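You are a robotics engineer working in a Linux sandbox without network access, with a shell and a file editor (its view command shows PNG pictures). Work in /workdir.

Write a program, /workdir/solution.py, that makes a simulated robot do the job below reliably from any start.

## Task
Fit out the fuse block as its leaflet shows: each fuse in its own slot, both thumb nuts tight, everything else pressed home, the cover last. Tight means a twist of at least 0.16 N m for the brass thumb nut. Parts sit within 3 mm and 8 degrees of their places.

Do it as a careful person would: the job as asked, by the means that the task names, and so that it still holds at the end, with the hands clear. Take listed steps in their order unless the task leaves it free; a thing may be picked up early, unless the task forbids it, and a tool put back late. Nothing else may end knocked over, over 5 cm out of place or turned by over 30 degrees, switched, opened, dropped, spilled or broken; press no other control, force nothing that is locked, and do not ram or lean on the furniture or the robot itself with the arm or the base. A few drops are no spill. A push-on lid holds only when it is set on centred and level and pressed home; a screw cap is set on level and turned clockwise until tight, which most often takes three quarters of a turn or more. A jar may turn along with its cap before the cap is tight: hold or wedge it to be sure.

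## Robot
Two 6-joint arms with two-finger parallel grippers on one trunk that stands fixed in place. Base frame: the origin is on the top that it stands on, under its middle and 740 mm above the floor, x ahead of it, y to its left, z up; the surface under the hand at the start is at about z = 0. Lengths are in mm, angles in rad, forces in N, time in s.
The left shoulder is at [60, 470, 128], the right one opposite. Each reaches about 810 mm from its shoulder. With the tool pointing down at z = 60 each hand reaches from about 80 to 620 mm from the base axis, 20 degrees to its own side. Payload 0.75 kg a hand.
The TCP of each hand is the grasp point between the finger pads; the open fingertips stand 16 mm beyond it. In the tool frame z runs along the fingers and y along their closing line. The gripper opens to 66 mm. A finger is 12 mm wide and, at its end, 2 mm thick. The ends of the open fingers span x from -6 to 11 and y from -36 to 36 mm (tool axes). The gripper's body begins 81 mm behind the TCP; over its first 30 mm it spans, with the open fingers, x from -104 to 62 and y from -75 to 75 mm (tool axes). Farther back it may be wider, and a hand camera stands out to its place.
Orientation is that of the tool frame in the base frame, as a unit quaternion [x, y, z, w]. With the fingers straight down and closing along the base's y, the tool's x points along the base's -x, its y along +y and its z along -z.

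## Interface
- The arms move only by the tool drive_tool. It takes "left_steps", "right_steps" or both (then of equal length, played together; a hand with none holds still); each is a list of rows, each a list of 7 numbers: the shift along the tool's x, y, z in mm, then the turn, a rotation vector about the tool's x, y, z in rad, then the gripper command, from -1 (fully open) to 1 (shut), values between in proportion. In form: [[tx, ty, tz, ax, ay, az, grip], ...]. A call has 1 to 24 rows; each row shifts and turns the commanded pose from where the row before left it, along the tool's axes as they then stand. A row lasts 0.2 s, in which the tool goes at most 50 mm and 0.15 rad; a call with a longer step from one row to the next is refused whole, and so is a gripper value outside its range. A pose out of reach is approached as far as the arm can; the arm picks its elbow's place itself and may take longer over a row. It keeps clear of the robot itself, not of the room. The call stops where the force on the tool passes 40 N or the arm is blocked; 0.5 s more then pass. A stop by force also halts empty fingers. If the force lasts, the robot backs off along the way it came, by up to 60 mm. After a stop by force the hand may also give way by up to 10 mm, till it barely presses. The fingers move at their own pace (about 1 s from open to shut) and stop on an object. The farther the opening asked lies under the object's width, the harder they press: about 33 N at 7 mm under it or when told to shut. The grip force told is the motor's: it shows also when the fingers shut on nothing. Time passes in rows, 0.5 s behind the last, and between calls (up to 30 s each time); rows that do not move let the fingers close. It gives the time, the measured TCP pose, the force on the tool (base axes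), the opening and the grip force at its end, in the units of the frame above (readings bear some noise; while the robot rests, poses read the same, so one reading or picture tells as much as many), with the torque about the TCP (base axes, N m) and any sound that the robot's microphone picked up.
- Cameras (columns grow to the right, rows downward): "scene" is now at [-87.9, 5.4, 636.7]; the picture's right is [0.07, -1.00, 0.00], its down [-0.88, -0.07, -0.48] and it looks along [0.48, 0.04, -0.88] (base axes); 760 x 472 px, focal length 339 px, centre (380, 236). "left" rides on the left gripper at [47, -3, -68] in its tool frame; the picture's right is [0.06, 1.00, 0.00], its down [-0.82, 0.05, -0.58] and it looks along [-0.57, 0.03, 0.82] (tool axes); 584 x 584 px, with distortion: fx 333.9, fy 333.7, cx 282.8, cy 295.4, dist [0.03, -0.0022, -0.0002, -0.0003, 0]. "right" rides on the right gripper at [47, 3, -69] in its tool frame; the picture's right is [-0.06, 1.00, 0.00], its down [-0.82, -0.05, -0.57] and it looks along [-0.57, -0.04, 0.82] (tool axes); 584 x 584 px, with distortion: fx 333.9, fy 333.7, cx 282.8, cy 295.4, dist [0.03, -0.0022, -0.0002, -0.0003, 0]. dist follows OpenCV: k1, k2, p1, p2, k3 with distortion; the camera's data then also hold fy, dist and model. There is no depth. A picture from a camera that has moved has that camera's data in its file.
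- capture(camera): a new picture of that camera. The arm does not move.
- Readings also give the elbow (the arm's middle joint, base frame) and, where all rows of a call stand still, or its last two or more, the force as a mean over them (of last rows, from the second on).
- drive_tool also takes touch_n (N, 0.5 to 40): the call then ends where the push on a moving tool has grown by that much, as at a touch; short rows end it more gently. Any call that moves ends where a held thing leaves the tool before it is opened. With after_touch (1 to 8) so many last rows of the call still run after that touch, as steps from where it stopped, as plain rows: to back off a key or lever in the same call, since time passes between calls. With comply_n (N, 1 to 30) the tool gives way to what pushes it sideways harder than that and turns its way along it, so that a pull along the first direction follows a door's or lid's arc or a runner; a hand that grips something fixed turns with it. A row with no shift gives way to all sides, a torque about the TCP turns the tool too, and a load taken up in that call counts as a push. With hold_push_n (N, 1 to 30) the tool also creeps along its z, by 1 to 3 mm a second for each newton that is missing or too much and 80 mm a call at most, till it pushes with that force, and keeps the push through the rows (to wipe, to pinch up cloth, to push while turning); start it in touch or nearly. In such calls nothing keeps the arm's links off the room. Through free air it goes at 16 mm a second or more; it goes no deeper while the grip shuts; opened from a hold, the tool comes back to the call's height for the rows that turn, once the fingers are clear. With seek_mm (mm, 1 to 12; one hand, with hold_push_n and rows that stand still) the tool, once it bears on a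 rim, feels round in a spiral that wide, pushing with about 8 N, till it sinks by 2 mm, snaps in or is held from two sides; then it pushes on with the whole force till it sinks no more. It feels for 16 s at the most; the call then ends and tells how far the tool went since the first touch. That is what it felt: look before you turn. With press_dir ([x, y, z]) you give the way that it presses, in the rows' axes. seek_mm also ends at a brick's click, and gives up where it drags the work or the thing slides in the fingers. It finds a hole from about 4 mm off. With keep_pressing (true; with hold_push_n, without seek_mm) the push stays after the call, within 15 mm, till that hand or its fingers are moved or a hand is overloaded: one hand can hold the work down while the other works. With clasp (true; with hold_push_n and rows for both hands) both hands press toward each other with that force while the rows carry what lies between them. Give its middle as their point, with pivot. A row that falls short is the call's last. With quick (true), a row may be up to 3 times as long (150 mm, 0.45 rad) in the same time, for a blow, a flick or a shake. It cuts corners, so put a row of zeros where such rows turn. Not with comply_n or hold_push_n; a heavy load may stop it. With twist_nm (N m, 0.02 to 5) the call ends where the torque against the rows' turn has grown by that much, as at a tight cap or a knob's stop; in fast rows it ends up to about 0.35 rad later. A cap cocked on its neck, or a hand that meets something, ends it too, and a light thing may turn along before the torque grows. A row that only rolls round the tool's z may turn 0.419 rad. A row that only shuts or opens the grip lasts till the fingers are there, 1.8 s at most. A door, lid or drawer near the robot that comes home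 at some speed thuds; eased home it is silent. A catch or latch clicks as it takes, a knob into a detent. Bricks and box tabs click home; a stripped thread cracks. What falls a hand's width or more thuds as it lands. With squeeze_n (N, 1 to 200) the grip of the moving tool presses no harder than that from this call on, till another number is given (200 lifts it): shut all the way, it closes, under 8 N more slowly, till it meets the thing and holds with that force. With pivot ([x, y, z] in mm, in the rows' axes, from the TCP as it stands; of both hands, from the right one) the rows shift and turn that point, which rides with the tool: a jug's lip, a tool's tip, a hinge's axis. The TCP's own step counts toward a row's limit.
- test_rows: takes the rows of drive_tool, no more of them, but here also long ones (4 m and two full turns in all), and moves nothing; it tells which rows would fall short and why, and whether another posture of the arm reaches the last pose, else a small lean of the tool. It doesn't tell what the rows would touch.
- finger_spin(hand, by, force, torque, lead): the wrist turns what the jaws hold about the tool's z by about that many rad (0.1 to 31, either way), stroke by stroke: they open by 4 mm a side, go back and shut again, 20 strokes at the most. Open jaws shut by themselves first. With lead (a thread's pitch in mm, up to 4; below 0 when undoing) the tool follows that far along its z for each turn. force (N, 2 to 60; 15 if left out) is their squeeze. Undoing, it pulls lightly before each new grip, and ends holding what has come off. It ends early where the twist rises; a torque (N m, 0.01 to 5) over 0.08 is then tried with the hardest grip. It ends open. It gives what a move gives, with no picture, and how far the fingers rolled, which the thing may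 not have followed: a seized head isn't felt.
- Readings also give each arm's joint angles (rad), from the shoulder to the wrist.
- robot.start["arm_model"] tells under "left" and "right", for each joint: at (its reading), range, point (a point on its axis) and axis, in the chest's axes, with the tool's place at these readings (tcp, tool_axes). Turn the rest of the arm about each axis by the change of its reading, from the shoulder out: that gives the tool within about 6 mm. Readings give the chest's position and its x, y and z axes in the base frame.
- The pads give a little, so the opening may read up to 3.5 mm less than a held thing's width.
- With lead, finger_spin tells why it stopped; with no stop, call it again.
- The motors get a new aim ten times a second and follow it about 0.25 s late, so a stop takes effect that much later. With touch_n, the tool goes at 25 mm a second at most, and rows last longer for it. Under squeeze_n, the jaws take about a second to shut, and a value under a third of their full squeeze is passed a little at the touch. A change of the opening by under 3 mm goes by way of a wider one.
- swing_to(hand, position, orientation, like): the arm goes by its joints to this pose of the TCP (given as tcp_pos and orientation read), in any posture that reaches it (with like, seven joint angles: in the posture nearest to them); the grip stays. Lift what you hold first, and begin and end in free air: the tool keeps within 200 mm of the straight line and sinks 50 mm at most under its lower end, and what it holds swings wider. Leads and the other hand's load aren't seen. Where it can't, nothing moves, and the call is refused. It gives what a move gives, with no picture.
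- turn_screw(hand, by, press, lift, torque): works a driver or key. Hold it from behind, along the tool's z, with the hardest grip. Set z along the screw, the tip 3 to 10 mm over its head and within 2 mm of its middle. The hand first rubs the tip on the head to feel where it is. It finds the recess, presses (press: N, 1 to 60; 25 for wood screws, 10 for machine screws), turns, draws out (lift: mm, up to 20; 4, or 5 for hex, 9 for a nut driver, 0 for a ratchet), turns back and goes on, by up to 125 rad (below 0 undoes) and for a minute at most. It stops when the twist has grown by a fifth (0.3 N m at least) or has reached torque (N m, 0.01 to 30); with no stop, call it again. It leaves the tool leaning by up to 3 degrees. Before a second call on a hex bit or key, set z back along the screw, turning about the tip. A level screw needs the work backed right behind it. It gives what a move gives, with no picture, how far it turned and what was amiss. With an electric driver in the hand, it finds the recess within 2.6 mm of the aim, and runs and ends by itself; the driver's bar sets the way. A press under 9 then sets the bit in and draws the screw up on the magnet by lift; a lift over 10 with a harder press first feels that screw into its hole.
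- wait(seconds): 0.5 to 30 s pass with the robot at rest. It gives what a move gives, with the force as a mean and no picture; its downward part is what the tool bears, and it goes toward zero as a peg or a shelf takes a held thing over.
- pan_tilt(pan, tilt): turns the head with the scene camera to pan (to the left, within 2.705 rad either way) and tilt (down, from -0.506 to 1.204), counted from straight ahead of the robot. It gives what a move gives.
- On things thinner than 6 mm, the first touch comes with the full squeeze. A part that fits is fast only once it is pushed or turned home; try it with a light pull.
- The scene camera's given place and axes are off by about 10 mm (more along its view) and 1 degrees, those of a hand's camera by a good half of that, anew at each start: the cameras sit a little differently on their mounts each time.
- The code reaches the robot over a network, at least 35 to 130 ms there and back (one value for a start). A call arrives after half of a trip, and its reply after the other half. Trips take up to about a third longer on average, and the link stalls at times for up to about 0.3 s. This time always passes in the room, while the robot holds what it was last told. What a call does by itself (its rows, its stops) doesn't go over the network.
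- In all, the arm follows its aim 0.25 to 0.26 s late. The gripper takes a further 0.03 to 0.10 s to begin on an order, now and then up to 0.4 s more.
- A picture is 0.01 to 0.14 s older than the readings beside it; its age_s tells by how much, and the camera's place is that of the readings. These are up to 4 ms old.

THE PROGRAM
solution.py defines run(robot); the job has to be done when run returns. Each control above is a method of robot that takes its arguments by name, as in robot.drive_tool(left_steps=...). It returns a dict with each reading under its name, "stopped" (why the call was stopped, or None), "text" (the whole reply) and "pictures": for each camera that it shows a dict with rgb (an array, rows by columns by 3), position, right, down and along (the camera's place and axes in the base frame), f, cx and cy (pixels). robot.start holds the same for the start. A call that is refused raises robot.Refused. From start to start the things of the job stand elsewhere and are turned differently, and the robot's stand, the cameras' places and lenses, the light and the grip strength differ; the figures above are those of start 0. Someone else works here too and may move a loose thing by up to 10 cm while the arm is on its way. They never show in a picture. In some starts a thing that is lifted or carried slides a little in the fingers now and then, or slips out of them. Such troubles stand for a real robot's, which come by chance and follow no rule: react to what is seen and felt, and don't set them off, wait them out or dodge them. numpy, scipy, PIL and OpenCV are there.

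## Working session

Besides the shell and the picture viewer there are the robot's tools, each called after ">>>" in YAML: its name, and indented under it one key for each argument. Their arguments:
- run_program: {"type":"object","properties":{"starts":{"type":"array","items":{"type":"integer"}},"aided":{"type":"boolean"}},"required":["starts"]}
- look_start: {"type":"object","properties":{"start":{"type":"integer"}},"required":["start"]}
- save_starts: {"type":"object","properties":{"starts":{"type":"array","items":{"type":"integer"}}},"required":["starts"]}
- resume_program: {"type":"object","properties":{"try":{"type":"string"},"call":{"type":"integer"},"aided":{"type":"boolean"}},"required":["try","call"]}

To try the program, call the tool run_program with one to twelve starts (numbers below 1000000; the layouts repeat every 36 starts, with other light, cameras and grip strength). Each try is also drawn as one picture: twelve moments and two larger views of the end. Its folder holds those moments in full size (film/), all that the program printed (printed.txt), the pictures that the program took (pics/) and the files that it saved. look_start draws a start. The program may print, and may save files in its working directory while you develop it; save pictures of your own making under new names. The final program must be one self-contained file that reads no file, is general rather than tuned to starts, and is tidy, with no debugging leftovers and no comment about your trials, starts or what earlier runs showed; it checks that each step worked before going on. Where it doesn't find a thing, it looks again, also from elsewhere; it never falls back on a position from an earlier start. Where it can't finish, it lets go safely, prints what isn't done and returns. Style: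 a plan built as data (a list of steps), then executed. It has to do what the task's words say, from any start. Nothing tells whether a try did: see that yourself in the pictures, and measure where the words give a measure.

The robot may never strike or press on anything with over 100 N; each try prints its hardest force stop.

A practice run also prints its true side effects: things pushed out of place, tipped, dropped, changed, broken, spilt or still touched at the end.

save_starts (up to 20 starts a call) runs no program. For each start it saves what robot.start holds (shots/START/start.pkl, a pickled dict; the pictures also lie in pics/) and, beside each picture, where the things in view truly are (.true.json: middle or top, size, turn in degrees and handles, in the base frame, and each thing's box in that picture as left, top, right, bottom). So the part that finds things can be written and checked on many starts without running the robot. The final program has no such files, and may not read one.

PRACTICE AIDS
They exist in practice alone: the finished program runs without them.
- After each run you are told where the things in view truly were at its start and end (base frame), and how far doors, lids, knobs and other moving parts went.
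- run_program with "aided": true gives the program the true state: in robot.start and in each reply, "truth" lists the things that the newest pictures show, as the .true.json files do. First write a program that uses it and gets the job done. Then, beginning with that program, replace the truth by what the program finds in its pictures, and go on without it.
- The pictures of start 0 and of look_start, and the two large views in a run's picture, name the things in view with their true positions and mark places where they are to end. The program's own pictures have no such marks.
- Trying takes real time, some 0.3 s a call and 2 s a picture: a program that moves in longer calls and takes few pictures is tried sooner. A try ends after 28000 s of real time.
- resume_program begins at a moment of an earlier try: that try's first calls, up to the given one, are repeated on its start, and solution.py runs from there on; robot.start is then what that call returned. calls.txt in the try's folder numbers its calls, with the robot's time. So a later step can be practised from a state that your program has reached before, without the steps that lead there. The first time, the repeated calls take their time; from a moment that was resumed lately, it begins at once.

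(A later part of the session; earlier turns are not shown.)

View /workdir/view/a.png

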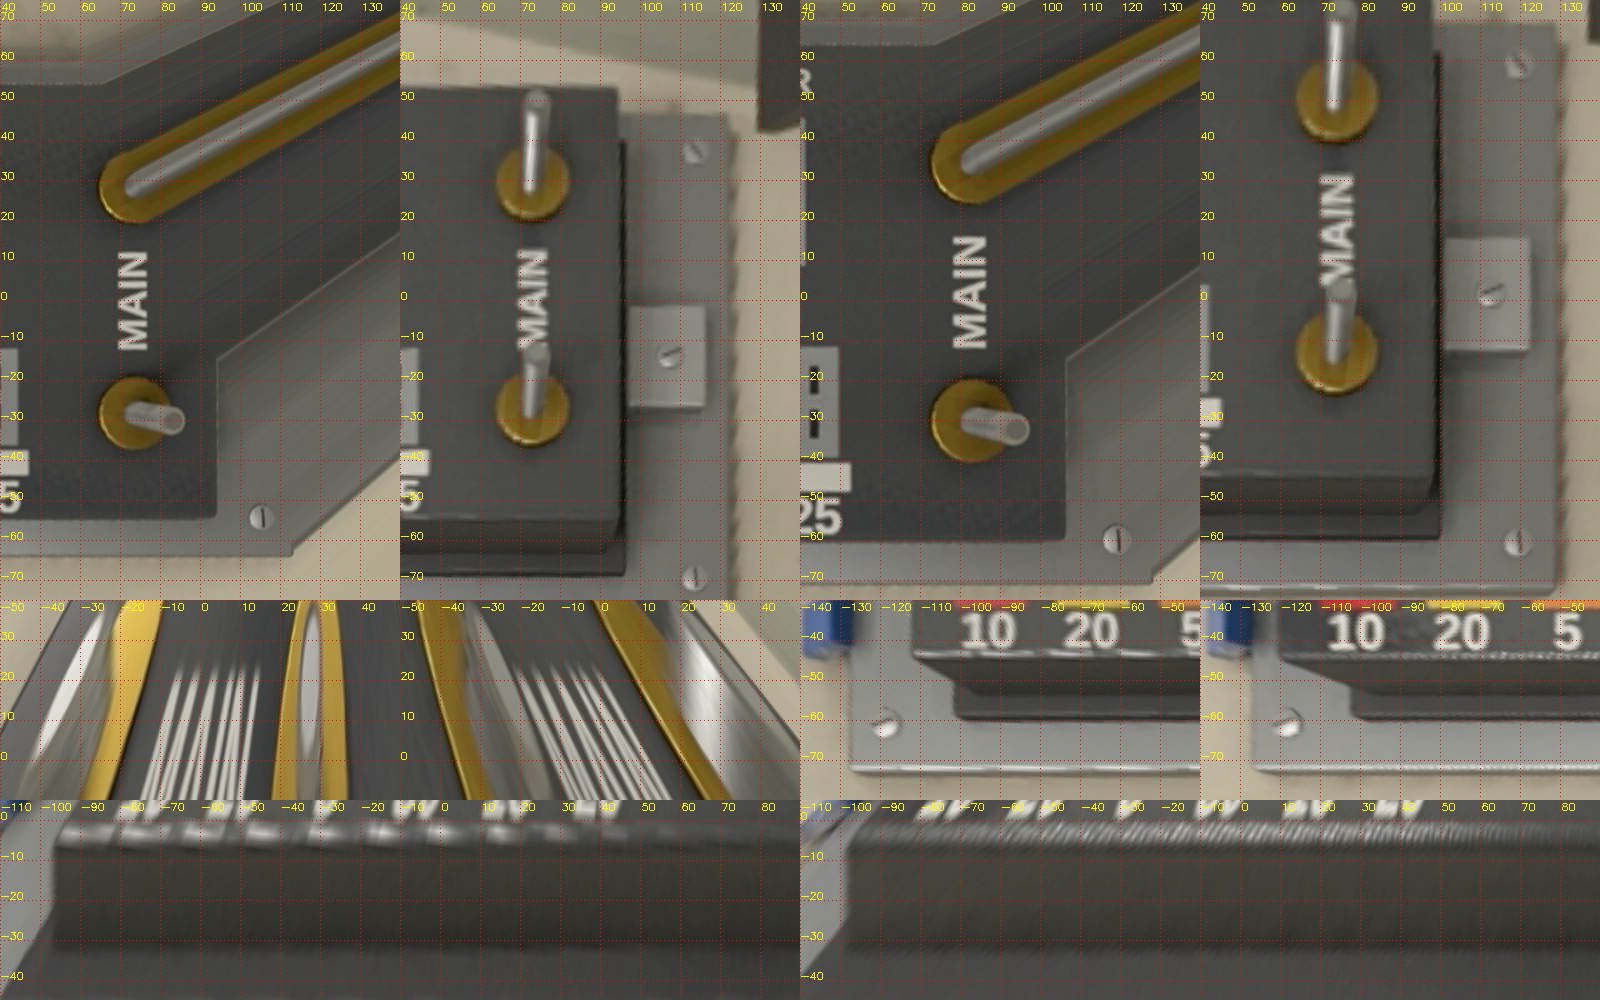

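```bash
cd /workdir; ls; ls runs; wc -l src/* dev/*.py
```

```text
build.sh
dev
mont.py
pics
runs
shots
solution.py
src
start0
view
002_start1
004_start0
005_start0
005_start1
005_start2
006_start0
006_start1
006_start2
006_start3
007_start0
007_start3
   80 src/p1_base.py
  125 src/p2_arm.py
  245 src/p3_vision.py
   32 dev/a1.py
    6 dev/a2.py
   13 dev/a3.py
   26 dev/a4.py
   41 dev/a5.py
    4 dev/a6.py
   51 dev/a7.py
   44 dev/a8.py
   76 dev/blk.py
   27 dev/ex.py
  454 dev/fb.py
  111 dev/lib.py
   22 dev/t1.py
   17 dev/t2.py
   13 dev/t3.py
   34 dev/t4.py
 1421 total
```

```bash
cd /workdir; cat src/p1_base.py src/p2_arm.py
```

```text
"""Fit out the fuse block: strip, thumb nuts, boots, fuses, relays, flasher, cover.

Lengths are in mm and angles in rad. A pose is a 4 x 4 matrix, in the base frame unless its name says otherwise.
"""
from dataclasses import dataclass, field
from itertools import product

import cv2
import numpy as np
from scipy.spatial.transform import Rotation

cv2.setNumThreads(1)
PI = np.pi
DEG = PI / 180


class Setback(Exception):
    """A step did not work out; the message says what was seen or felt."""


# ---------------------------------------------------------------- poses

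def shift(x=0.0, y=0.0, z=0.0):
    pose = np.eye(4)
    pose[:3, 3] = x, y, z
    return pose


def turn(x=0.0, y=0.0, z=0.0):
    pose = np.eye(4)
    pose[:3, :3] = cv2.Rodrigues(np.array([x, y, z], float))[0]
    return pose


def inv(pose):
    out = np.eye(4)
    out[:3, :3] = pose[:3, :3].T
    out[:3, 3] = -pose[:3, 3] @ pose[:3, :3]
    return out


def apply(pose, points):
    return np.asarray(points, float) @ pose[:3, :3].T + pose[:3, 3]


def rotvec(pose):
    return Rotation.from_matrix(pose[:3, :3]).as_rotvec()


def nudge(pose, step):
    """The pose shifted by step[:3] and turned about its own origin by step[3:], both along the outer axes."""
    out = turn(*step[3:]) @ pose
    out[:3, 3] = pose[:3, 3] + step[:3]
    return out


def gap(start, end):
    """The step for which nudge(start, step) is end."""
    return np.r_[end[:3, 3] - start[:3, 3], rotvec(end[:3, :3] @ start[:3, :3].T)]


def heading(pose):
    return np.arctan2(pose[1, 0], pose[0, 0])


def wrap(angle, period=2 * PI):
    return (angle + period / 2) % period - period / 2


def norm(vectors):
    return np.linalg.norm(vectors, axis=-1)


def jacobian(function, x, step=1e-2):
    value = function(x)
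    return value, np.array([function(x + step * unit) - value for unit in np.eye(len(x))]).T / step


DOWN = turn(y=PI)
LEVER = np.array([1, 1, 1, 200, 200, 200.0])   # weighs shifts against turns
# ---------------------------------------------------------------- arm

MOVING_JOINTS = [0, 1, 3, 4, 5, 6]
UPPER_ARM = np.array([59.55, 0, 300.0])
FOREARM = 300.0
HAND_LENGTH = 199.7
FULL_OPENING = 66.0
DEAD_BAND = np.array([4.0, 10.0, 12.0, 2.0, 4.0, 4.0]) / 1000   # a moving joint trails its aim by this much


class Chain:
    """Kinematics of one arm: waist, shoulder, elbow and a spherical wrist."""

    def __init__(self, model, chest):
        self.shoulder = np.array(model["point"][1]) + chest
        self.sense = np.sign(model["axis"][0][2])
        self.limits = np.array(model["range"])[MOVING_JOINTS]

    def frames(self, q):
        """The frames of waist, shoulder, elbow, forearm roll, wrist, hand roll and TCP."""
        steps = (shift(*self.shoulder) @ turn(z=self.sense * q[0]), turn(y=q[1]), shift(*UPPER_ARM) @ turn(y=q[2]),
                 shift(z=FOREARM) @ turn(z=self.sense * q[3]), turn(y=q[4]), turn(z=self.sense * q[5]),
                 shift(z=HAND_LENGTH))
        frames = [steps[0]]
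        for step in steps[1:]:
            frames.append(frames[-1] @ step)
        return frames

    def pose(self, q):
        return self.frames(q)[-1]

    def jacobian(self, q):
        frames = self.frames(q)
        axes = np.array([f[:3, 2] * self.sense if j in (0, 3, 5) else f[:3, 1] for j, f in enumerate(frames[:6])])
        levers = frames[6][:3, 3] - np.array([f[:3, 3] for f in frames[:6]])
        return np.vstack([np.cross(axes, levers).T, axes.T])

    def solve(self, pose, near=None, margin=0.06):
        """Joint angles for the pose with the elbow up and the wrist as it is in near; None if out of reach."""
        wrist = apply(pose, [0, 0, -HAND_LENGTH]) - self.shoulder
        upper, span = norm(UPPER_ARM), norm(wrist)
        if not 150 < span < upper + FOREARM - 10:
            return None
        azimuth = np.arctan2(wrist[1], wrist[0])
        slope = np.arctan2(norm(wrist[:2]), wrist[2])
        shoulder = (slope - np.arccos((upper ** 2 + span ** 2 - FOREARM ** 2) / (2 * upper * span))
                    - np.arctan2(UPPER_ARM[0], UPPER_ARM[2]))
        forearm = slope + np.arccos((FOREARM ** 2 + span ** 2 - upper ** 2) / (2 * FOREARM * span))
        rest = (turn(z=azimuth) @ turn(y=forearm)).T @ pose
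        options = []
        for flip in (1,) if near is None else (1, -1):
            q = np.array([self.sense * azimuth, shoulder, forearm - shoulder,
                          self.sense * np.arctan2(flip * rest[1, 2], flip * rest[0, 2]),
                          flip * np.arccos(np.clip(rest[2, 2], -1, 1)),
                          self.sense * np.arctan2(flip * rest[2, 1], -flip * rest[2, 0])])
            options.append(q)
        q = min(options, key=lambda q: 0 if near is None else abs(q[3] - near[3]))
        return q if np.all((q > self.limits[:, 0] + margin) & (q < self.limits[:, 1] - margin)) else None


class Arm:
    """One arm with its hand camera. q holds the motors' readings; the true joints lie at q + offsets."""

    def __init__(self, robot, side):
        self.robot, self.side = robot, side
        start = robot.start
        self.chain = Chain(start["arm_model"][side], np.array([0, 0, round(start["chest position"][2])]))
        self.offsets = np.zeros(6)
        self.lag = np.zeros(6)   # aim minus reading, for each joint
        self.grip = -1.0
        self.read(start)
        self.given_mount = inv(self.chain.pose(self.q)) @ given_pose(start["pictures"][side])
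        self.mount = self.given_mount

    def read(self, reply):
        read_pose = shift(*reply[self.side + "_tcp_pos"])
        read_pose[:3, :3] = Rotation.from_quat(reply[self.side + "_orientation"]).as_matrix()
        q = np.array(reply[self.side + "_joint angles"])[MOVING_JOINTS]
        weights = np.array([15, 15, 15, 1500, 1500, 1500])   # the pose's reading refines the joints' coarser ones
        matrix = np.vstack([self.chain.jacobian(q) * weights[:, None], 1000 * np.eye(6)])
        wanted = np.r_[gap(self.chain.pose(q), read_pose) * weights, np.zeros(6)]
        self.q = q + np.linalg.lstsq(matrix, wanted, rcond=None)[0]
        self.opening = reply[self.side + "_opening"]
        self.force = np.array(reply[self.side + "_contact_force"])
        self.reply = reply

    def pose(self, q=None):
        return self.chain.pose((self.q if q is None else q) + self.offsets)

    def solve(self, pose, near=None):
        q = self.chain.solve(pose, near)
        return None if q is None else q - self.offsets

    def look(self):
        return View(self.robot.capture(camera=self.side)["pictures"][self.side], self, self.q)

    def rows(self, aims):
        """Rows that lead the commanded pose through the given joint aims."""
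        rows, last = [], self.q + self.lag
        for aim in aims:
            for count in range(1, 60):
                poses = [self.chain.pose(last + (aim - last) * i / count) for i in range(count + 1)]
                steps = [inv(a) @ b for a, b in zip(poses, poses[1:])]
                if all(norm(s[:3, 3]) < 45 and norm(rotvec(s)) < 0.145 for s in steps):
                    break
            rows += [[*map(float, s[:3, 3]), *map(float, rotvec(s)), self.grip] for s in steps]
            last = aim
        return rows

    def drive(self, aims, rest=0, **options):
        """Plays the aims, then rests for some rows. Gives the reason for a stop, or None."""
        rows = self.rows(aims) + [[0.0] * 6 + [self.grip]] * rest
        aim = aims[-1] if len(aims) else self.q + self.lag
        for first in range(0, len(rows), 24):
            reply = self.robot.drive_tool(**{self.side + "_steps": rows[first:first + 24]}, **options)
            self.read(reply)
            if reply["stopped"]:
                self.lag = np.zeros(6)
                return reply["stopped"]
        self.lag = aim - self.q
        return None

    def set_opening(self, opening, **options):
        self.grip = float(np.clip(1 - 2 * opening / FULL_OPENING, -1, 1))
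        return self.drive([], rest=1, **options)
```

```bash
cd /workdir; cat src/p3_vision.py; cat dev/ex.py dev/lib.py dev/t4.py; cat mont.py build.sh
```

```text
# ---------------------------------------------------------------- pictures

def given_pose(picture):
    pose = shift(*picture["position"])
    pose[:3, :3] = Rotation.from_matrix(np.array([picture["right"], picture["down"], picture["along"]]).T).as_matrix()
    return pose


class View:
    """A picture of a hand camera with its lens and the posture in which it was taken."""

    def __init__(self, picture, arm, q):
        self.rgb, self.arm, self.q, self.opening = picture["rgb"], arm, q, arm.opening
        self.focal = np.array([picture["f"], picture.get("fy", picture["f"])])
        self.centre = np.array([picture["cx"], picture["cy"]])
        self.dist = np.array(picture.get("dist", np.zeros(5)), float)

    @property
    def pose(self):
        return self.arm.pose(self.q) @ self.arm.mount

    def project(self, points, pose=None):
        local = apply(inv(self.pose if pose is None else pose), points)
        x, y = np.moveaxis(local[..., :2] / np.maximum(local[..., 2:], 1.0), -1, 0)
        k1, k2, p1, p2, k3 = self.dist
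        r2 = np.minimum(x * x + y * y, 4.0)
        scale = 1 + r2 * (k1 + r2 * (k2 + r2 * k3))
        return np.stack([x * scale + 2 * p1 * x * y + p2 * (r2 + 2 * x * x),
                         y * scale + 2 * p2 * x * y + p1 * (r2 + 2 * y * y)], -1) * self.focal + self.centre

    def shows(self, pixels, border=8):
        """Which pixels lie in the picture and beside the hand's own fingers."""
        size = np.array(self.rgb.shape[1::-1])
        cells = np.clip(np.int32(pixels), 0, size - 1)
        return np.all((pixels > border) & (pixels < size - border), -1) & ~finger_mask(self)[cells[..., 1], cells[..., 0]]

    def on_plane(self, pixels, height):
        """Where the rays through the pixels meet a level plane."""
        matrix = np.array([[self.focal[0], 0, self.centre[0]], [0, self.focal[1], self.centre[1]], [0, 0, 1]])
        flat = cv2.undistortPoints(np.array(pixels, float).reshape(-1, 1, 2), matrix, self.dist).reshape(-1, 2)
        pose = self.pose
        rays = np.c_[flat, np.ones(len(flat))] @ pose[:3, :3].T
        return pose[:3, 3] + rays * ((height - pose[2, 3]) / np.minimum(rays[:, 2:], -0.02))

    def from_above(self, image, xs, ys, height):
        """The image as seen straight from above on a level plane: rows follow xs, columns ys."""
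        pixels = self.project(np.stack(np.broadcast_arrays(xs[:, None], ys[None], height), -1))
        return sample(image, pixels)


def sample(image, pixels):
    pixels = pixels.astype(np.float32)
    return cv2.remap(image, pixels[..., 0], pixels[..., 1], cv2.INTER_LINEAR, borderMode=cv2.BORDER_REPLICATE)


def blur(image, sigma):
    return cv2.GaussianBlur(np.asarray(image, np.float32), (0, 0), sigma)


def find_edges(image, pixels, normals, reach):
    """The steepest rise of the image along each normal: its place and its steepness (0 where there is none)."""
    steps = np.arange(-reach - 1, reach + 1.01, 0.5)
    values = sample(image, pixels[:, None] + normals[:, None] * steps[None, :, None])
    slopes, steps = values[:, 2:] - values[:, :-2], steps[1:-1]
    best = np.clip(np.argmax(slopes * (1 - 0.3 * (steps / reach) ** 2), 1), 1, len(steps) - 2)
    before, peak, after = (slopes[np.arange(len(best)), best + k] for k in (-1, 0, 1))
    inside = np.all((pixels > reach) & (pixels < np.array(image.shape[1::-1]) - reach - 1), 1)
    found = inside & (peak >= before) & (peak >= after)
    offset = steps[best] + 0.25 * (before - after) / np.minimum(before - 2 * peak + after, -1e-3)
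    return pixels + normals * offset[:, None], np.where(found, np.maximum(peak, 0), 0)


def align(view, image, camera, points, tangents, normals, reaches, prior, contrast=12.0):
    """Moves a camera pose till the model's edges, bright on their normals' side, lie on those of the image.

    Gives the pose, its information matrix (for steps scaled by LEVER) and which points found their edge.
    """
    first = camera
    for reach in reaches:
        pixels = view.project(points, camera)
        along = view.project(points + 0.1 * tangents, camera) - pixels
        across = along[:, ::-1] * [1, -1] / np.maximum(norm(along), 1e-9)[:, None]
        across *= np.sign(np.sum((view.project(points + 0.1 * normals, camera) - pixels) * across, 1))[:, None]
        edges, steepness = find_edges(image, pixels, across, reach)
        for _ in range(3):
            misses, slopes = jacobian(
                lambda step: np.sum((view.project(points, nudge(camera, step / LEVER)) - edges) * across, 1), np.zeros(6))
            weights = np.clip(steepness / contrast - 0.3, 0, 1) / (1 + (misses / (0.2 * reach)) ** 2)
            information = slopes.T @ (slopes * weights[:, None])
            pull = prior * gap(first, camera) * LEVER
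            step = np.linalg.solve(information + prior * np.eye(6), -slopes.T @ (weights * misses) - pull)
            camera = nudge(camera, step / LEVER)
    return camera, information, (weights > 0) & (np.abs(misses) < 1)


# ---------------------------------------------------------------- the block's printed top and the fingers

BLOCK_TOP = 38.0
FUSE_X, FUSE_YS = -24.0, 76.0 - 23.0 * np.arange(6)
SOCKET_X, RELAY_YS, FLASHER_Y = 21.8, (69.05, 25.0), -21.05


def block_print():
    """The printed rectangles in the block's frame: x, y, length, width and whether they are light (1) or dark (-1)."""
    shapes = []
    for y in FUSE_YS:
        shapes += [(FUSE_X, y, 23.9, 10.75, 1), (-40.6, y, 6.0, 16.3, 1)]
        shapes += [(FUSE_X + side * 4.63, y, 6.6, 2.1, -1) for side in (-1, 1)]
    for y in (*RELAY_YS, FLASHER_Y):
        shapes.append((SOCKET_X, y, 32.2, 32.2, 1))
    for side in (-1, 1):
        shapes.append((SOCKET_X, FLASHER_Y + side * 6.0, 7.2, 2.1, -1))
        for y in RELAY_YS:
            shapes += [(SOCKET_X, y + side * 8.42, 7.2, 2.1, -1), (SOCKET_X + side * 8.42, y, 2.1, 7.2, -1)]
    return shapes


def print_edges():
    points, normals = [], []
    for (x, y, length, width, light), side, axis in product(block_print(), (-1, 1), (0, 1)):
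        outward, along = np.eye(3)[axis] * side, np.eye(3)[1 - axis]
        depth, span = (length, width) if axis == 0 else (width, length)
        count = int(span / 2.5)
        for i in range(count):
            points.append([x, y, 0] + outward * depth / 2 + along * ((i + 0.5) / count - 0.5) * (span - 1.5))
            normals.append(-light * outward)
    return np.array(points), np.cross(normals, [0, 0, 1]), np.array(normals)


PRINT_EDGES = print_edges()


def search_block(view):
    """A first guess at the block's pose, from matching its print over the table."""
    def detail(image):
        return blur(image, 1) - blur(image, 5)

    xs, ys = np.arange(60.0, 460), np.arange(-260.0, 260)
    brightness = np.log(view.rgb.max(-1).astype(np.float32) + 20)
    best = (0, None)
    for height in BLOCK_TOP + np.array([-16, -8, 0, 8, 16]):
        top = np.clip(detail(view.from_above(brightness, xs, ys, height)), -0.15, 0.15)
        for yaw in np.arange(-12, 13, 3) * DEG:
            pattern = np.zeros((130, 210), np.float32)
            for x, y, length, width, light in block_print():
                corners = apply(turn(z=yaw), [[x + a * length / 2, y + b * width / 2, 0]
                                              for a, b in ((1, 1), (1, -1), (-1, -1), (-1, 1))])
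                cv2.fillConvexPoly(pattern, np.int32((corners[:, 1::-1] + [105, 65]) * 16), float(light > 0), shift=4)
            _, score, _, (column, row) = cv2.minMaxLoc(cv2.matchTemplate(top, detail(pattern), cv2.TM_CCORR))
            if score > best[0]:
                best = score, shift(xs[row + 65], ys[column + 105], height) @ turn(z=yaw)
    return best[1]


def finger_outline(opening):
    """Points, tangents and outward normals of the fingers' outline near their tips, in the tool frame."""
    lines = (([-2.48, 0.06, 15.1], [-10.2, 1.08, -18.9], 18), ([-0.5, 0, 17.1], [6.8, 0, 17.1], 8),
             ([8.81, 2.16, 14.1], [17.56, 9.42, -18.9], 18))
    points, tangents = [], []
    for side, (start, end, count) in product((-1, 1), lines):
        line = (np.linspace(start, end, count) + [0, opening / 2, 0]) * [1, side, 1]
        points.append(line)
        tangents.append(np.tile((line[-1] - line[0]) / norm(line[-1] - line[0]), (count, 1)))
    points = np.vstack(points)
    return points, np.vstack(tangents), np.c_[points[:, 0] - 4, 0 * points[:, 1], 5 + 0 * points[:, 2]]


def finger_mask(view):
    """True where the picture shows the hand's own fingers."""
    mask = np.zeros(view.rgb.shape[:2], np.uint8)
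    corners = np.array([[-3, -0.5, 18], [9.3, -0.5, 18], [-3, 3, 18], [9.3, 3, 18],
                        [-18, 0, -45], [26, 0, -45], [-18, 24, -45], [26, 24, -45]])
    for side in (-1, 1):
        pixels = view.project((corners + [0, view.opening / 2, 0]) * [1, side, 1], view.arm.mount)
        cv2.fillConvexPoly(mask, cv2.convexHull(np.int32(pixels)), 1)
    return mask > 0


def sight_block(view, block, share):
    """The camera's pose in the block's frame and its information, or None if too little of the print shows."""
    camera = inv(block) @ view.pose
    free = view.shows(view.project(PRINT_EDGES[0], camera))
    if free.sum() < 100:
        return None
    camera, information, found = align(view, blur(view.rgb.max(-1), 0.7), camera,
                                       *(part[free] for part in PRINT_EDGES), (8, 5, 3, 2, 2), 1e-3)
    return (camera, information) if found.sum() > max(100, share * free.sum()) else None


def sight_fingers(views):
    """The camera's pose in the tool frame and its information, from pictures taken with open fingers."""
    image = blur(np.percentile([view.rgb.mean(-1) for view in views], 85, axis=0), 0.8)
    outline = finger_outline(np.mean([view.opening for view in views]))
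    camera, information, found = align(views[0], image, views[0].arm.given_mount, *outline, (45, 25, 12, 6, 3, 3), 0.02)
    return (camera, information) if found.mean() > 0.7 else None


class Calibration:
    """Fits the block's pose, the joints' offsets and the cameras' mounts to all sightings so far."""

    SPREAD = np.r_[[0.03] * 6, [4.0] * 3, [0.008] * 3]   # of an arm's offsets and of its camera's mount

    def __init__(self, arms):
        self.arms, self.block = arms, None
        self.sightings, self.fingers = [], {}
        self.values = np.zeros(3 + 12 * len(arms))

    @staticmethod
    def whiten(information, floor):
        """The root of the information once a floor of uncertainty (mm) is added to the picture's own."""
        covariance = 2 * np.linalg.inv(information + 1e-3 * np.eye(6)) + floor ** 2 * np.eye(6)
        return np.linalg.cholesky(np.linalg.inv(covariance)).T

    def add_block(self, view, search=False):
        guess = search_block(view) if search else self.block
        sighting = sight_block(view, guess, 0.7 if search else 0.45)
        if sighting is None:
            return False
        if self.block is None:
            self.values[:3] = guess[0, 3], guess[1, 3], heading(guess) * 200
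        self.sightings.append((view.arm, view.q, sighting[0], self.whiten(sighting[1], 0.35)))
        self.update()
        return True

    def add_fingers(self, views):
        sighting = sight_fingers(views)
        if sighting is not None:
            self.fingers[views[0].arm] = sighting[0], self.whiten(sighting[1], 0.1)
        return sighting is not None

    def misfit(self, values):
        self.block = shift(values[0], values[1], BLOCK_TOP) @ turn(z=values[2] / 200)
        for arm, own in zip(self.arms, values[3:].reshape(-1, 12) * self.SPREAD):
            arm.offsets, arm.mount = own[:6], nudge(arm.given_mount, own[6:])
        to_block = inv(self.block)
        parts = [values[3:]]
        parts += [root @ (gap(seen, arm.mount) * LEVER) for arm, (seen, root) in self.fingers.items()]
        parts += [root @ (gap(seen, to_block @ arm.pose(q) @ arm.mount) * LEVER) for arm, q, seen, root in self.sightings]
        return np.concatenate(parts)

    def update(self):
        for _ in range(2):
            misses, slopes = jacobian(self.misfit, self.values, 1e-3)
            self.values -= np.linalg.lstsq(slopes, misses, rcond=None)[0]
        self.misfit(self.values)
import sys, time, pickle
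import lib
from fb import *
def O(p, yaw=0, pitch=0, roll=0):
    return shift(*p) @ turn(z=yaw*DEG) @ turn(y=pitch*DEG) @ turn(x=roll*DEG) @ DOWN
def jump(arm, pose, rest=2):
    q = arm.solve(pose)
    assert q is not None, pose
    s = arm.drive([q], rest)
    if s: print('stop', s)
def setup(robot):
    rb = lib.Log(robot)
    L, R = Arm(rb, 'left'), Arm(rb, 'right')
    cal = Calibration([L, R])
    jump(R, O([330, -420, 280]))
    for a, s in ((L, 1), (R, -1)):
        vs = []
        b = np.array([245, 0, 0.])
        for d, yaw, pitch, roll in (((30, 0, 190), 0, 10, 0), ((10, -10, 150), -80, 0, 0), ((0, -30, 140), 80, 10, 0), ((0, 20, 130), 0, 15, -20), ((0, 30, 130), -90, -30, 0)):
            jump(a, O(b+np.array(d)*[1, s, 1], yaw*s, pitch, roll*s), 3)
            v = a.look(); vs.append(v)
            if not cal.add_block(v, True): print('no block')
            b = np.r_[cal.block[:2, 3], 0]
        cal.add_fingers(vs); cal.update()
        jump(a, O([330, 420*s, 280]))
    print('block', cal.values[:3])
    return rb, L, R, cal
import os, time, pickle
import numpy as np
from scipy.spatial.transform import Rotation as Rot
np.set_printoptions(precision=2, suppress=True, linewidth=200)

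def pose(r, h):
    return np.array(r[h+'_tcp_pos'], float), Rot.from_quat(r[h+'_orientation']).as_matrix()

def rows_between(p0, R0, p1, R1, grip, step=45., turn=0.14):
    rv = Rot.from_matrix(R0.T @ R1).as_rotvec()
    n = int(max(1, np.ceil(np.linalg.norm(p1-p0)/step), np.ceil(np.linalg.norm(rv)/turn)))
    rows = []
    R = R0
    for i in range(n):
        rows.append([*(R.T @ (p1-p0)/n), *(rv/n), grip])
        R = R @ Rot.from_rotvec(rv/n).as_matrix()
    return [[float(v) for v in r] for r in rows]

DOWN = np.diag([-1., 1, -1])
def ori(yaw=0, pitch=0, roll=0):
    return Rot.from_euler('ZYX', [yaw, pitch, roll], degrees=True).as_matrix() @ DOWN

class Log:
    """Wraps the robot and keeps every call and reply."""
    def __init__(self, robot):
        self.robot = robot; self.start = robot.start; self.Refused = robot.Refused
        self.f = open('log.pkl', 'wb'); self.n = 0; self.r = robot.start
        self.dump('start', {}, robot.start)
    def dump(self, name, kw, r):
        q = dict(r)
        q['pictures'] = {c: {k: (v if k != 'rgb' else None) for k, v in p.items()} for c, p in r.get('pictures', {}).items()}
        for c, p in r.get('pictures', {}).items():
            import cv2
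            os.makedirs('raw', exist_ok=True)
            cv2.imwrite(f'raw/{self.n:04d}_{c}.png', p['rgb'][..., ::-1])
        pickle.dump((self.n, name, kw, q), self.f); self.f.flush()
    def __getattr__(self, name):
        def call(**kw):
            r = getattr(self.robot, name)(**kw)
            self.n += 1
            self.dump(name, kw, r)
            if 'left_tcp_pos' in r: self.r = r
            return r
        return call

def read_log(d):
    out = []
    with open(d+'/log.pkl', 'rb') as f:
        while True:
            try: out.append(pickle.load(f))
            except EOFError: return out

J6 = [0, 1, 3, 4, 5, 6]
def rotm(v):
    return Rot.from_rotvec(v).as_matrix()
def rvec(R):
    return Rot.from_matrix(R).as_rotvec()
class Chain:
    def __init__(self, model, chest=(0, 0, 128.)):
        self.q0 = np.array(model['at'])[J6]
        self.lim = np.array(model['range'])[J6]
        self.pt = np.array(model['point'])[J6] + chest
        self.ax = np.array(model['axis'])[J6]; self.ax /= np.linalg.norm(self.ax, axis=1)[:, None]
        self.tcp = np.array(model['tcp']) + chest
        self.R = Rot.from_matrix(np.array(model['tool_axes']).T).as_matrix()
    def fk(self, q, jac=False):
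        R = np.eye(3); t = np.zeros(3); P = []; A = []
        for j in range(6):
            P.append(R @ self.pt[j] + t); A.append(R @ self.ax[j])
            Q = rotm(self.ax[j]*(q[j]-self.q0[j]))
            t = t + R @ (self.pt[j] - Q @ self.pt[j]); R = R @ Q
        p = R @ self.tcp + t
        if jac:
            P = np.array(P); A = np.array(A)
            return p, R @ self.R, np.vstack([np.cross(A, p-P).T, A.T])
        return p, R @ self.R
    def ik(self, p, R, q):
        q = np.array(q, float)
        for _ in range(50):
            p0, R0, J = self.fk(q, True)
            e = np.r_[p-p0, rvec(R @ R0.T)*200]
            if np.abs(e).max() < 1e-3: break
            J = J*np.array([1, 1, 1, 200, 200, 200])[:, None]
            dq = np.linalg.solve(J.T @ J + 1*np.eye(6), J.T @ e)
            q += dq*min(1, 0.3/np.abs(dq).max())
        return q
def joints(r, h): return np.array(r[h+'_joint angles'])[J6]

import cv2
def load_pics(d):
    out = []; last = None
    for n, name, kw, r in read_log(d):
        if 'left_tcp_pos' in r: last = r
        for c, p in r['pictures'].items():
            p = dict(p); p['rgb'] = cv2.imread(f'{d}/raw/{n:04d}_{c}.png')[..., ::-1].copy()
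            out.append((n, c, p, last))
    return out
def cam_pose(p):
    return np.array(p['position'], float), Rot.from_matrix(np.array([p['right'], p['down'], p['along']]).T).as_matrix()
def project(pic, C, R, X):
    Y = (np.asarray(X, float)-C) @ R
    x, y = Y[..., 0]/Y[..., 2], Y[..., 1]/Y[..., 2]
    k1, k2, p1, p2, k3 = pic.get('dist', np.zeros(5))
    r2 = x*x+y*y; s = 1+r2*(k1+r2*(k2+r2*k3))
    return np.stack([pic['f']*(x*s+2*p1*x*y+p2*(r2+2*x*x))+pic['cx'], pic.get('fy', pic['f'])*(y*s+p1*(r2+2*y*y)+2*p2*x*y)+pic['cy']], -1)
def ortho(pic, C, R, z, x0, x1, y0, y1, res):
    xs = np.arange(x1, x0, -res); ys = np.arange(y1, y0, -res)
    X = np.stack(np.broadcast_arrays(xs[:, None], ys[None], z), -1)
    uv = project(pic, C, R, X).astype(np.float32)
    return cv2.remap(pic['rgb'], uv[..., 0], uv[..., 1], cv2.INTER_CUBIC)
def save(name, rgb): cv2.imwrite('/workdir/view/'+name+'.png', np.ascontiguousarray(rgb[..., ::-1]))
import lib, pickle
from fb import *
class R: pass
def views(d, s, nv=30, search=True):
    r=R(); r.start=pickle.load(open(f'/workdir/shots/{s%36}/start.pkl','rb'))
    arms={h:Arm(r,h) for h in ('left','right')}
    V={}
    for n,c,p,rr in lib.load_pics(d):
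        if n==0 or c=='scene': continue
        a=arms[c]; a.read(rr); V[n]=View(p,a,a.q); V[n].truth=rr.get('truth')
    cal=Calibration(list(arms.values()))
    for a in arms.values():
        vs=[v for v in V.values() if v.arm is a and v.opening>65][:nv]
        cal.add_fingers(vs); [cal.add_block(v,True) for v in vs]
    return V, cal
def grid(im, u0, v0, res, step=10):
    im=im.copy()
    for k in range(-400,400,step):
        j=int((k-u0)/res); i=int((v0-k)/res)
        if 0<=j<im.shape[1]: im[::4,j]=(255,0,0); cv2.putText(im,str(k),(j+1,10),0,.35,(255,255,0))
        if 0<=i<im.shape[0]: im[i,::4]=(255,0,0); cv2.putText(im,str(k),(0,i-1),0,.35,(255,255,0))
    return im
def plane(v, cam, o, eu, ev, u0, u1, v0, v1, res, step=10, gam=.7):
    us=np.arange(u0,u1,res); vs=np.arange(v1,v0,-res)
    X=np.array(o)+us[None,:,None]*np.array(eu)+vs[:,None,None]*np.array(ev)
    im=sample(v.rgb, v.project(X,cam))
    return grid(np.uint8((im/255.)**gam*255),u0,v1,res,step)
if __name__=='__main__':
    V,cal=views('/workdir/runs/006_start0',0,10)
    cam=lambda n: sight_block(V[n],cal.block,.5)[0]
    a=np.hstack([plane(V[n],cam(n),(0,0,0),(0,-1,0),(1,0,0),40,140,-75,75,.25) for n in (113,116)]+[plane(V[n],cam(n),(0,0,-30),(0,-1,0),(1,0,0),40,140,-75,75,.25) for n in (113,116)])
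    b=np.hstack([plane(V[n],cam(n),(0,-72,0),(1,0,0),(0,0,1),-50,50,-10,40,.25) for n in (120,105)]+[plane(V[n],cam(n),(0,0,-30),(0,-1,0),(1,0,0),-140,-40,-80,-30,.25) for n in (116,123)])
    c=np.hstack([plane(V[n],cam(n),(-53,0,0),(0,-1,0),(0,0,1),-110,90,-45,5,.25) for n in (116,123)])
    lib.save('a',np.vstack([a,b,c]))
import sys
from PIL import Image, ImageDraw
# usage: mont.py out cols scale rot files...
out, cols, scale, rot = sys.argv[1], int(sys.argv[2]), float(sys.argv[3]), int(sys.argv[4])
fs = sys.argv[5:]
ims = [Image.open(f).convert('RGB').rotate(rot) for f in fs]
w = int(max(i.width for i in ims)*scale); h = int(max(i.height for i in ims)*scale)
W = Image.new('RGB', (w*cols, h*((len(ims)+cols-1)//cols)))
for k, (i, f) in enumerate(zip(ims, fs)):
    i = i.resize((int(i.width*scale), int(i.height*scale)), Image.LANCZOS)
    ImageDraw.Draw(i).text((3, 3), f.split('/')[-1], fill=(255, 255, 0))
    W.paste(i, (w*(k%cols), h*(k//cols)))
W.save(out)
#!/bin/bash
cd /workdir; python3 - <<'PY'
import glob
open('/workdir/dev/fb.py','w').write('\n\n'.join(open(f).read() for f in sorted(glob.glob('/workdir/src/p*.py'))))
PY
```

View /workdir/start0/pics/000_scene.png

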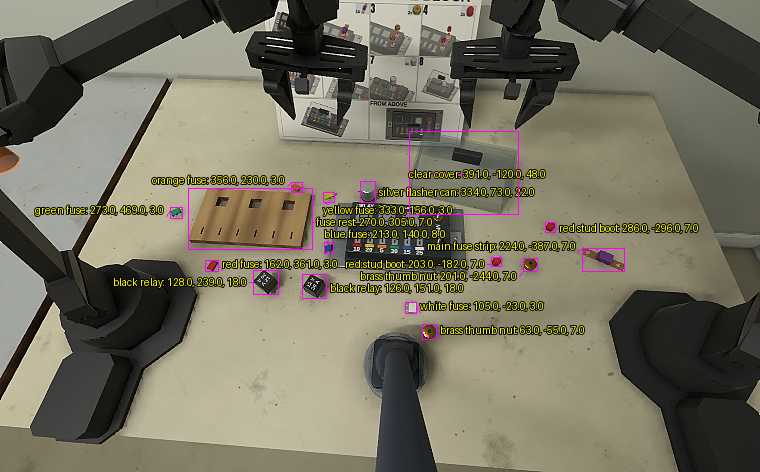

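```bash
cd /workdir; cat solution.py; ls shots/0 shots/0/pics; python3 -c "
import json
t=json.load(open('shots/0/pics/000_scene.true.json'))
print(json.dumps(t)[:4000])"
```

```text
import sys; sys.path.insert(0, '/workdir/dev')
from ex import *
def run(robot):
    rb, L, R, cal = setup(robot)
    B = cal.block[:3, 3]
    rng = np.random.default_rng(1)
    data = []; press = []
    for a, s in ((L, 1), (R, -1)):
        for base in (O(B+[0, 0, 90]), O(B+[0, 30*s, 90], -90*s, -45)):
            jump(a, base); aim = a.q+a.lag; q0 = aim.copy()
            for k in range(16):
                new = q0+rng.normal(size=6)*(0.03 if k % 2 == 0 else 0)
                if k % 2: new = aim+rng.normal(size=6)*0.012
                qa = a.q; a.drive([new], 1); qb = a.q; a.drive([], 3)
                data.append((a.side, aim, new, qa, qb, a.q)); aim = new
        a.set_opening(0)
        for T in ((O(B+[-3, 30*s, 17+10]), O(B+[-3, 40, 17+10], -90, -45)) if s == 1 else (O(B+[-3, 30*s, 17+10]),)):
            jump(a, shift(z=70) @ T); jump(a, shift(z=15) @ T)
            for dz in (0, 6, 12, 18, 24, 32, 40, 24, 12, 0):
                aim = a.solve(shift(z=-dz) @ T); st = a.drive([aim], 4)
                v = a.look(); g = sight_block(v, cal.block, .4)
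                true = cal.block @ g[0] @ inv(a.mount) if g else None
                press.append((a.side, dz, aim, a.q, a.pose(), true, a.force, a.reply[a.side+'_torque'], st, a.chain.jacobian(a.q)))
            jump(a, shift(z=90) @ T)
        a.set_opening(66)
        jump(a, O([330, 420*s, 280]))
    pickle.dump((data, press), open('id.pkl', 'wb'))
shots/0:
pics
start.pkl

shots/0/pics:
000_left.json
000_left.png
000_left.true.json
000_right.json
000_right.png
000_right.true.json
000_scene.json
000_scene.png
000_scene.true.json
{"time_s": 0.0, "things": [{"name": "main fuse strip", "centre": [224.0, -387.0, 7.0], "size": [18.0, 76.0, 14.0], "yaw": 156.0, "tilt": 0, "foot_top_z": [0.0, 14.0], "box": [582, 248, 624, 271]}, {"name": "orange fuse", "centre": [356.0, 230.0, 3.0], "size": [6.0, 19.0, 20.0], "yaw": 151.0, "tilt": 90, "foot_top_z": [0.0, 6.0], "box": [291, 182, 302, 192]}, {"name": "red fuse", "centre": [162.0, 361.0, 3.0], "size": [6.0, 19.0, 20.0], "yaw": -107.0, "tilt": 90, "foot_top_z": [0.0, 6.0], "box": [205, 260, 218, 271]}, {"name": "blue fuse", "centre": [213.0, 140.0, 8.0], "size": [6.0, 19.0, 20.0], "yaw": -90.0, "tilt": 90, "foot_top_z": [0.0, 16.0], "box": [324, 242, 333, 253]}, {"name": "yellow fuse", "centre": [333.0, 156.0, 3.0], "size": [6.0, 19.0, 20.0], "yaw": 33.0, "tilt": 90, "foot_top_z": [0.0, 6.0], "box": [323, 192, 334, 202]}, {"name": "white fuse", "centre": [105.0, -23.0, 3.0], "size": [6.0, 19.0, 20.0], "yaw": -91.0, "tilt": 90, "foot_top_z": [0.0, 6.0], "box": [405, 302, 416, 313]}, {"name": "green fuse", "centre": [273.0, 469.0, 3.0], "size": [6.0, 19.0, 20.0], "yaw": 39.0, "tilt": 90, "foot_top_z": [0.0, 6.0], "box": [170, 207, 182, 218]}, {"name": "black relay", "centre": [128.0, 239.0, 18.0], "size": [28.0, 28.0, 36.0], "yaw":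 149.0, "tilt": 0, "foot_top_z": [0.0, 37.0], "box": [253, 270, 278, 294]}, {"name": "black relay", "centre": [126.0, 151.0, 18.0], "size": [28.0, 28.0, 36.0], "yaw": -24.0, "tilt": 0, "foot_top_z": [0.0, 37.0], "box": [302, 274, 326, 298]}, {"name": "silver flasher can", "centre": [334.0, 73.0, 22.0], "size": [30.0, 30.0, 45.0], "yaw": 156.0, "tilt": 0, "foot_top_z": [0.0, 45.0], "box": [360, 181, 375, 202]}, {"name": "brass thumb nut", "centre": [63.0, -55.0, 7.0], "size": [24.0, 24.0, 13.0], "yaw": 157.0, "tilt": 0, "foot_top_z": [0.0, 13.0], "box": [422, 324, 436, 339]}, {"name": "red stud boot", "centre": [286.0, -296.0, 7.0], "size": [15.0, 15.0, 15.0], "yaw": 138.0, "tilt": 0, "foot_top_z": [0.0, 15.0], "box": [545, 222, 555, 232]}, {"name": "brass thumb nut", "centre": [201.0, -244.0, 7.0], "size": [24.0, 24.0, 13.0], "yaw": -157.0, "tilt": 0, "foot_top_z": [0.0, 13.0], "box": [523, 258, 537, 271]}, {"name": "red stud boot", "centre": [203.0, -182.0, 7.0], "size": [15.0, 15.0, 15.0], "yaw": -49.0, "tilt": 0, "foot_top_z": [0.0, 15.0], "box": [491, 257, 501, 266]}, {"name": "clear cover", "centre": [391.0, -120.0, 48.0], "size": [197.0, 117.0, 95.0], "yaw": 78.0, "tilt": 0, "foot_top_z": [0.0, 95.0], "box": [409, 131, 518, 214]}, {"name": "fuse rest", "centre": [270.0, 305.0, 7.0], "size": [224.0, 124.0, 14.0], "yaw": -90.0, "tilt": 0, "foot_top_z": [0.0, 14.0], "box": [188, 188, 312, 249]}]}
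```

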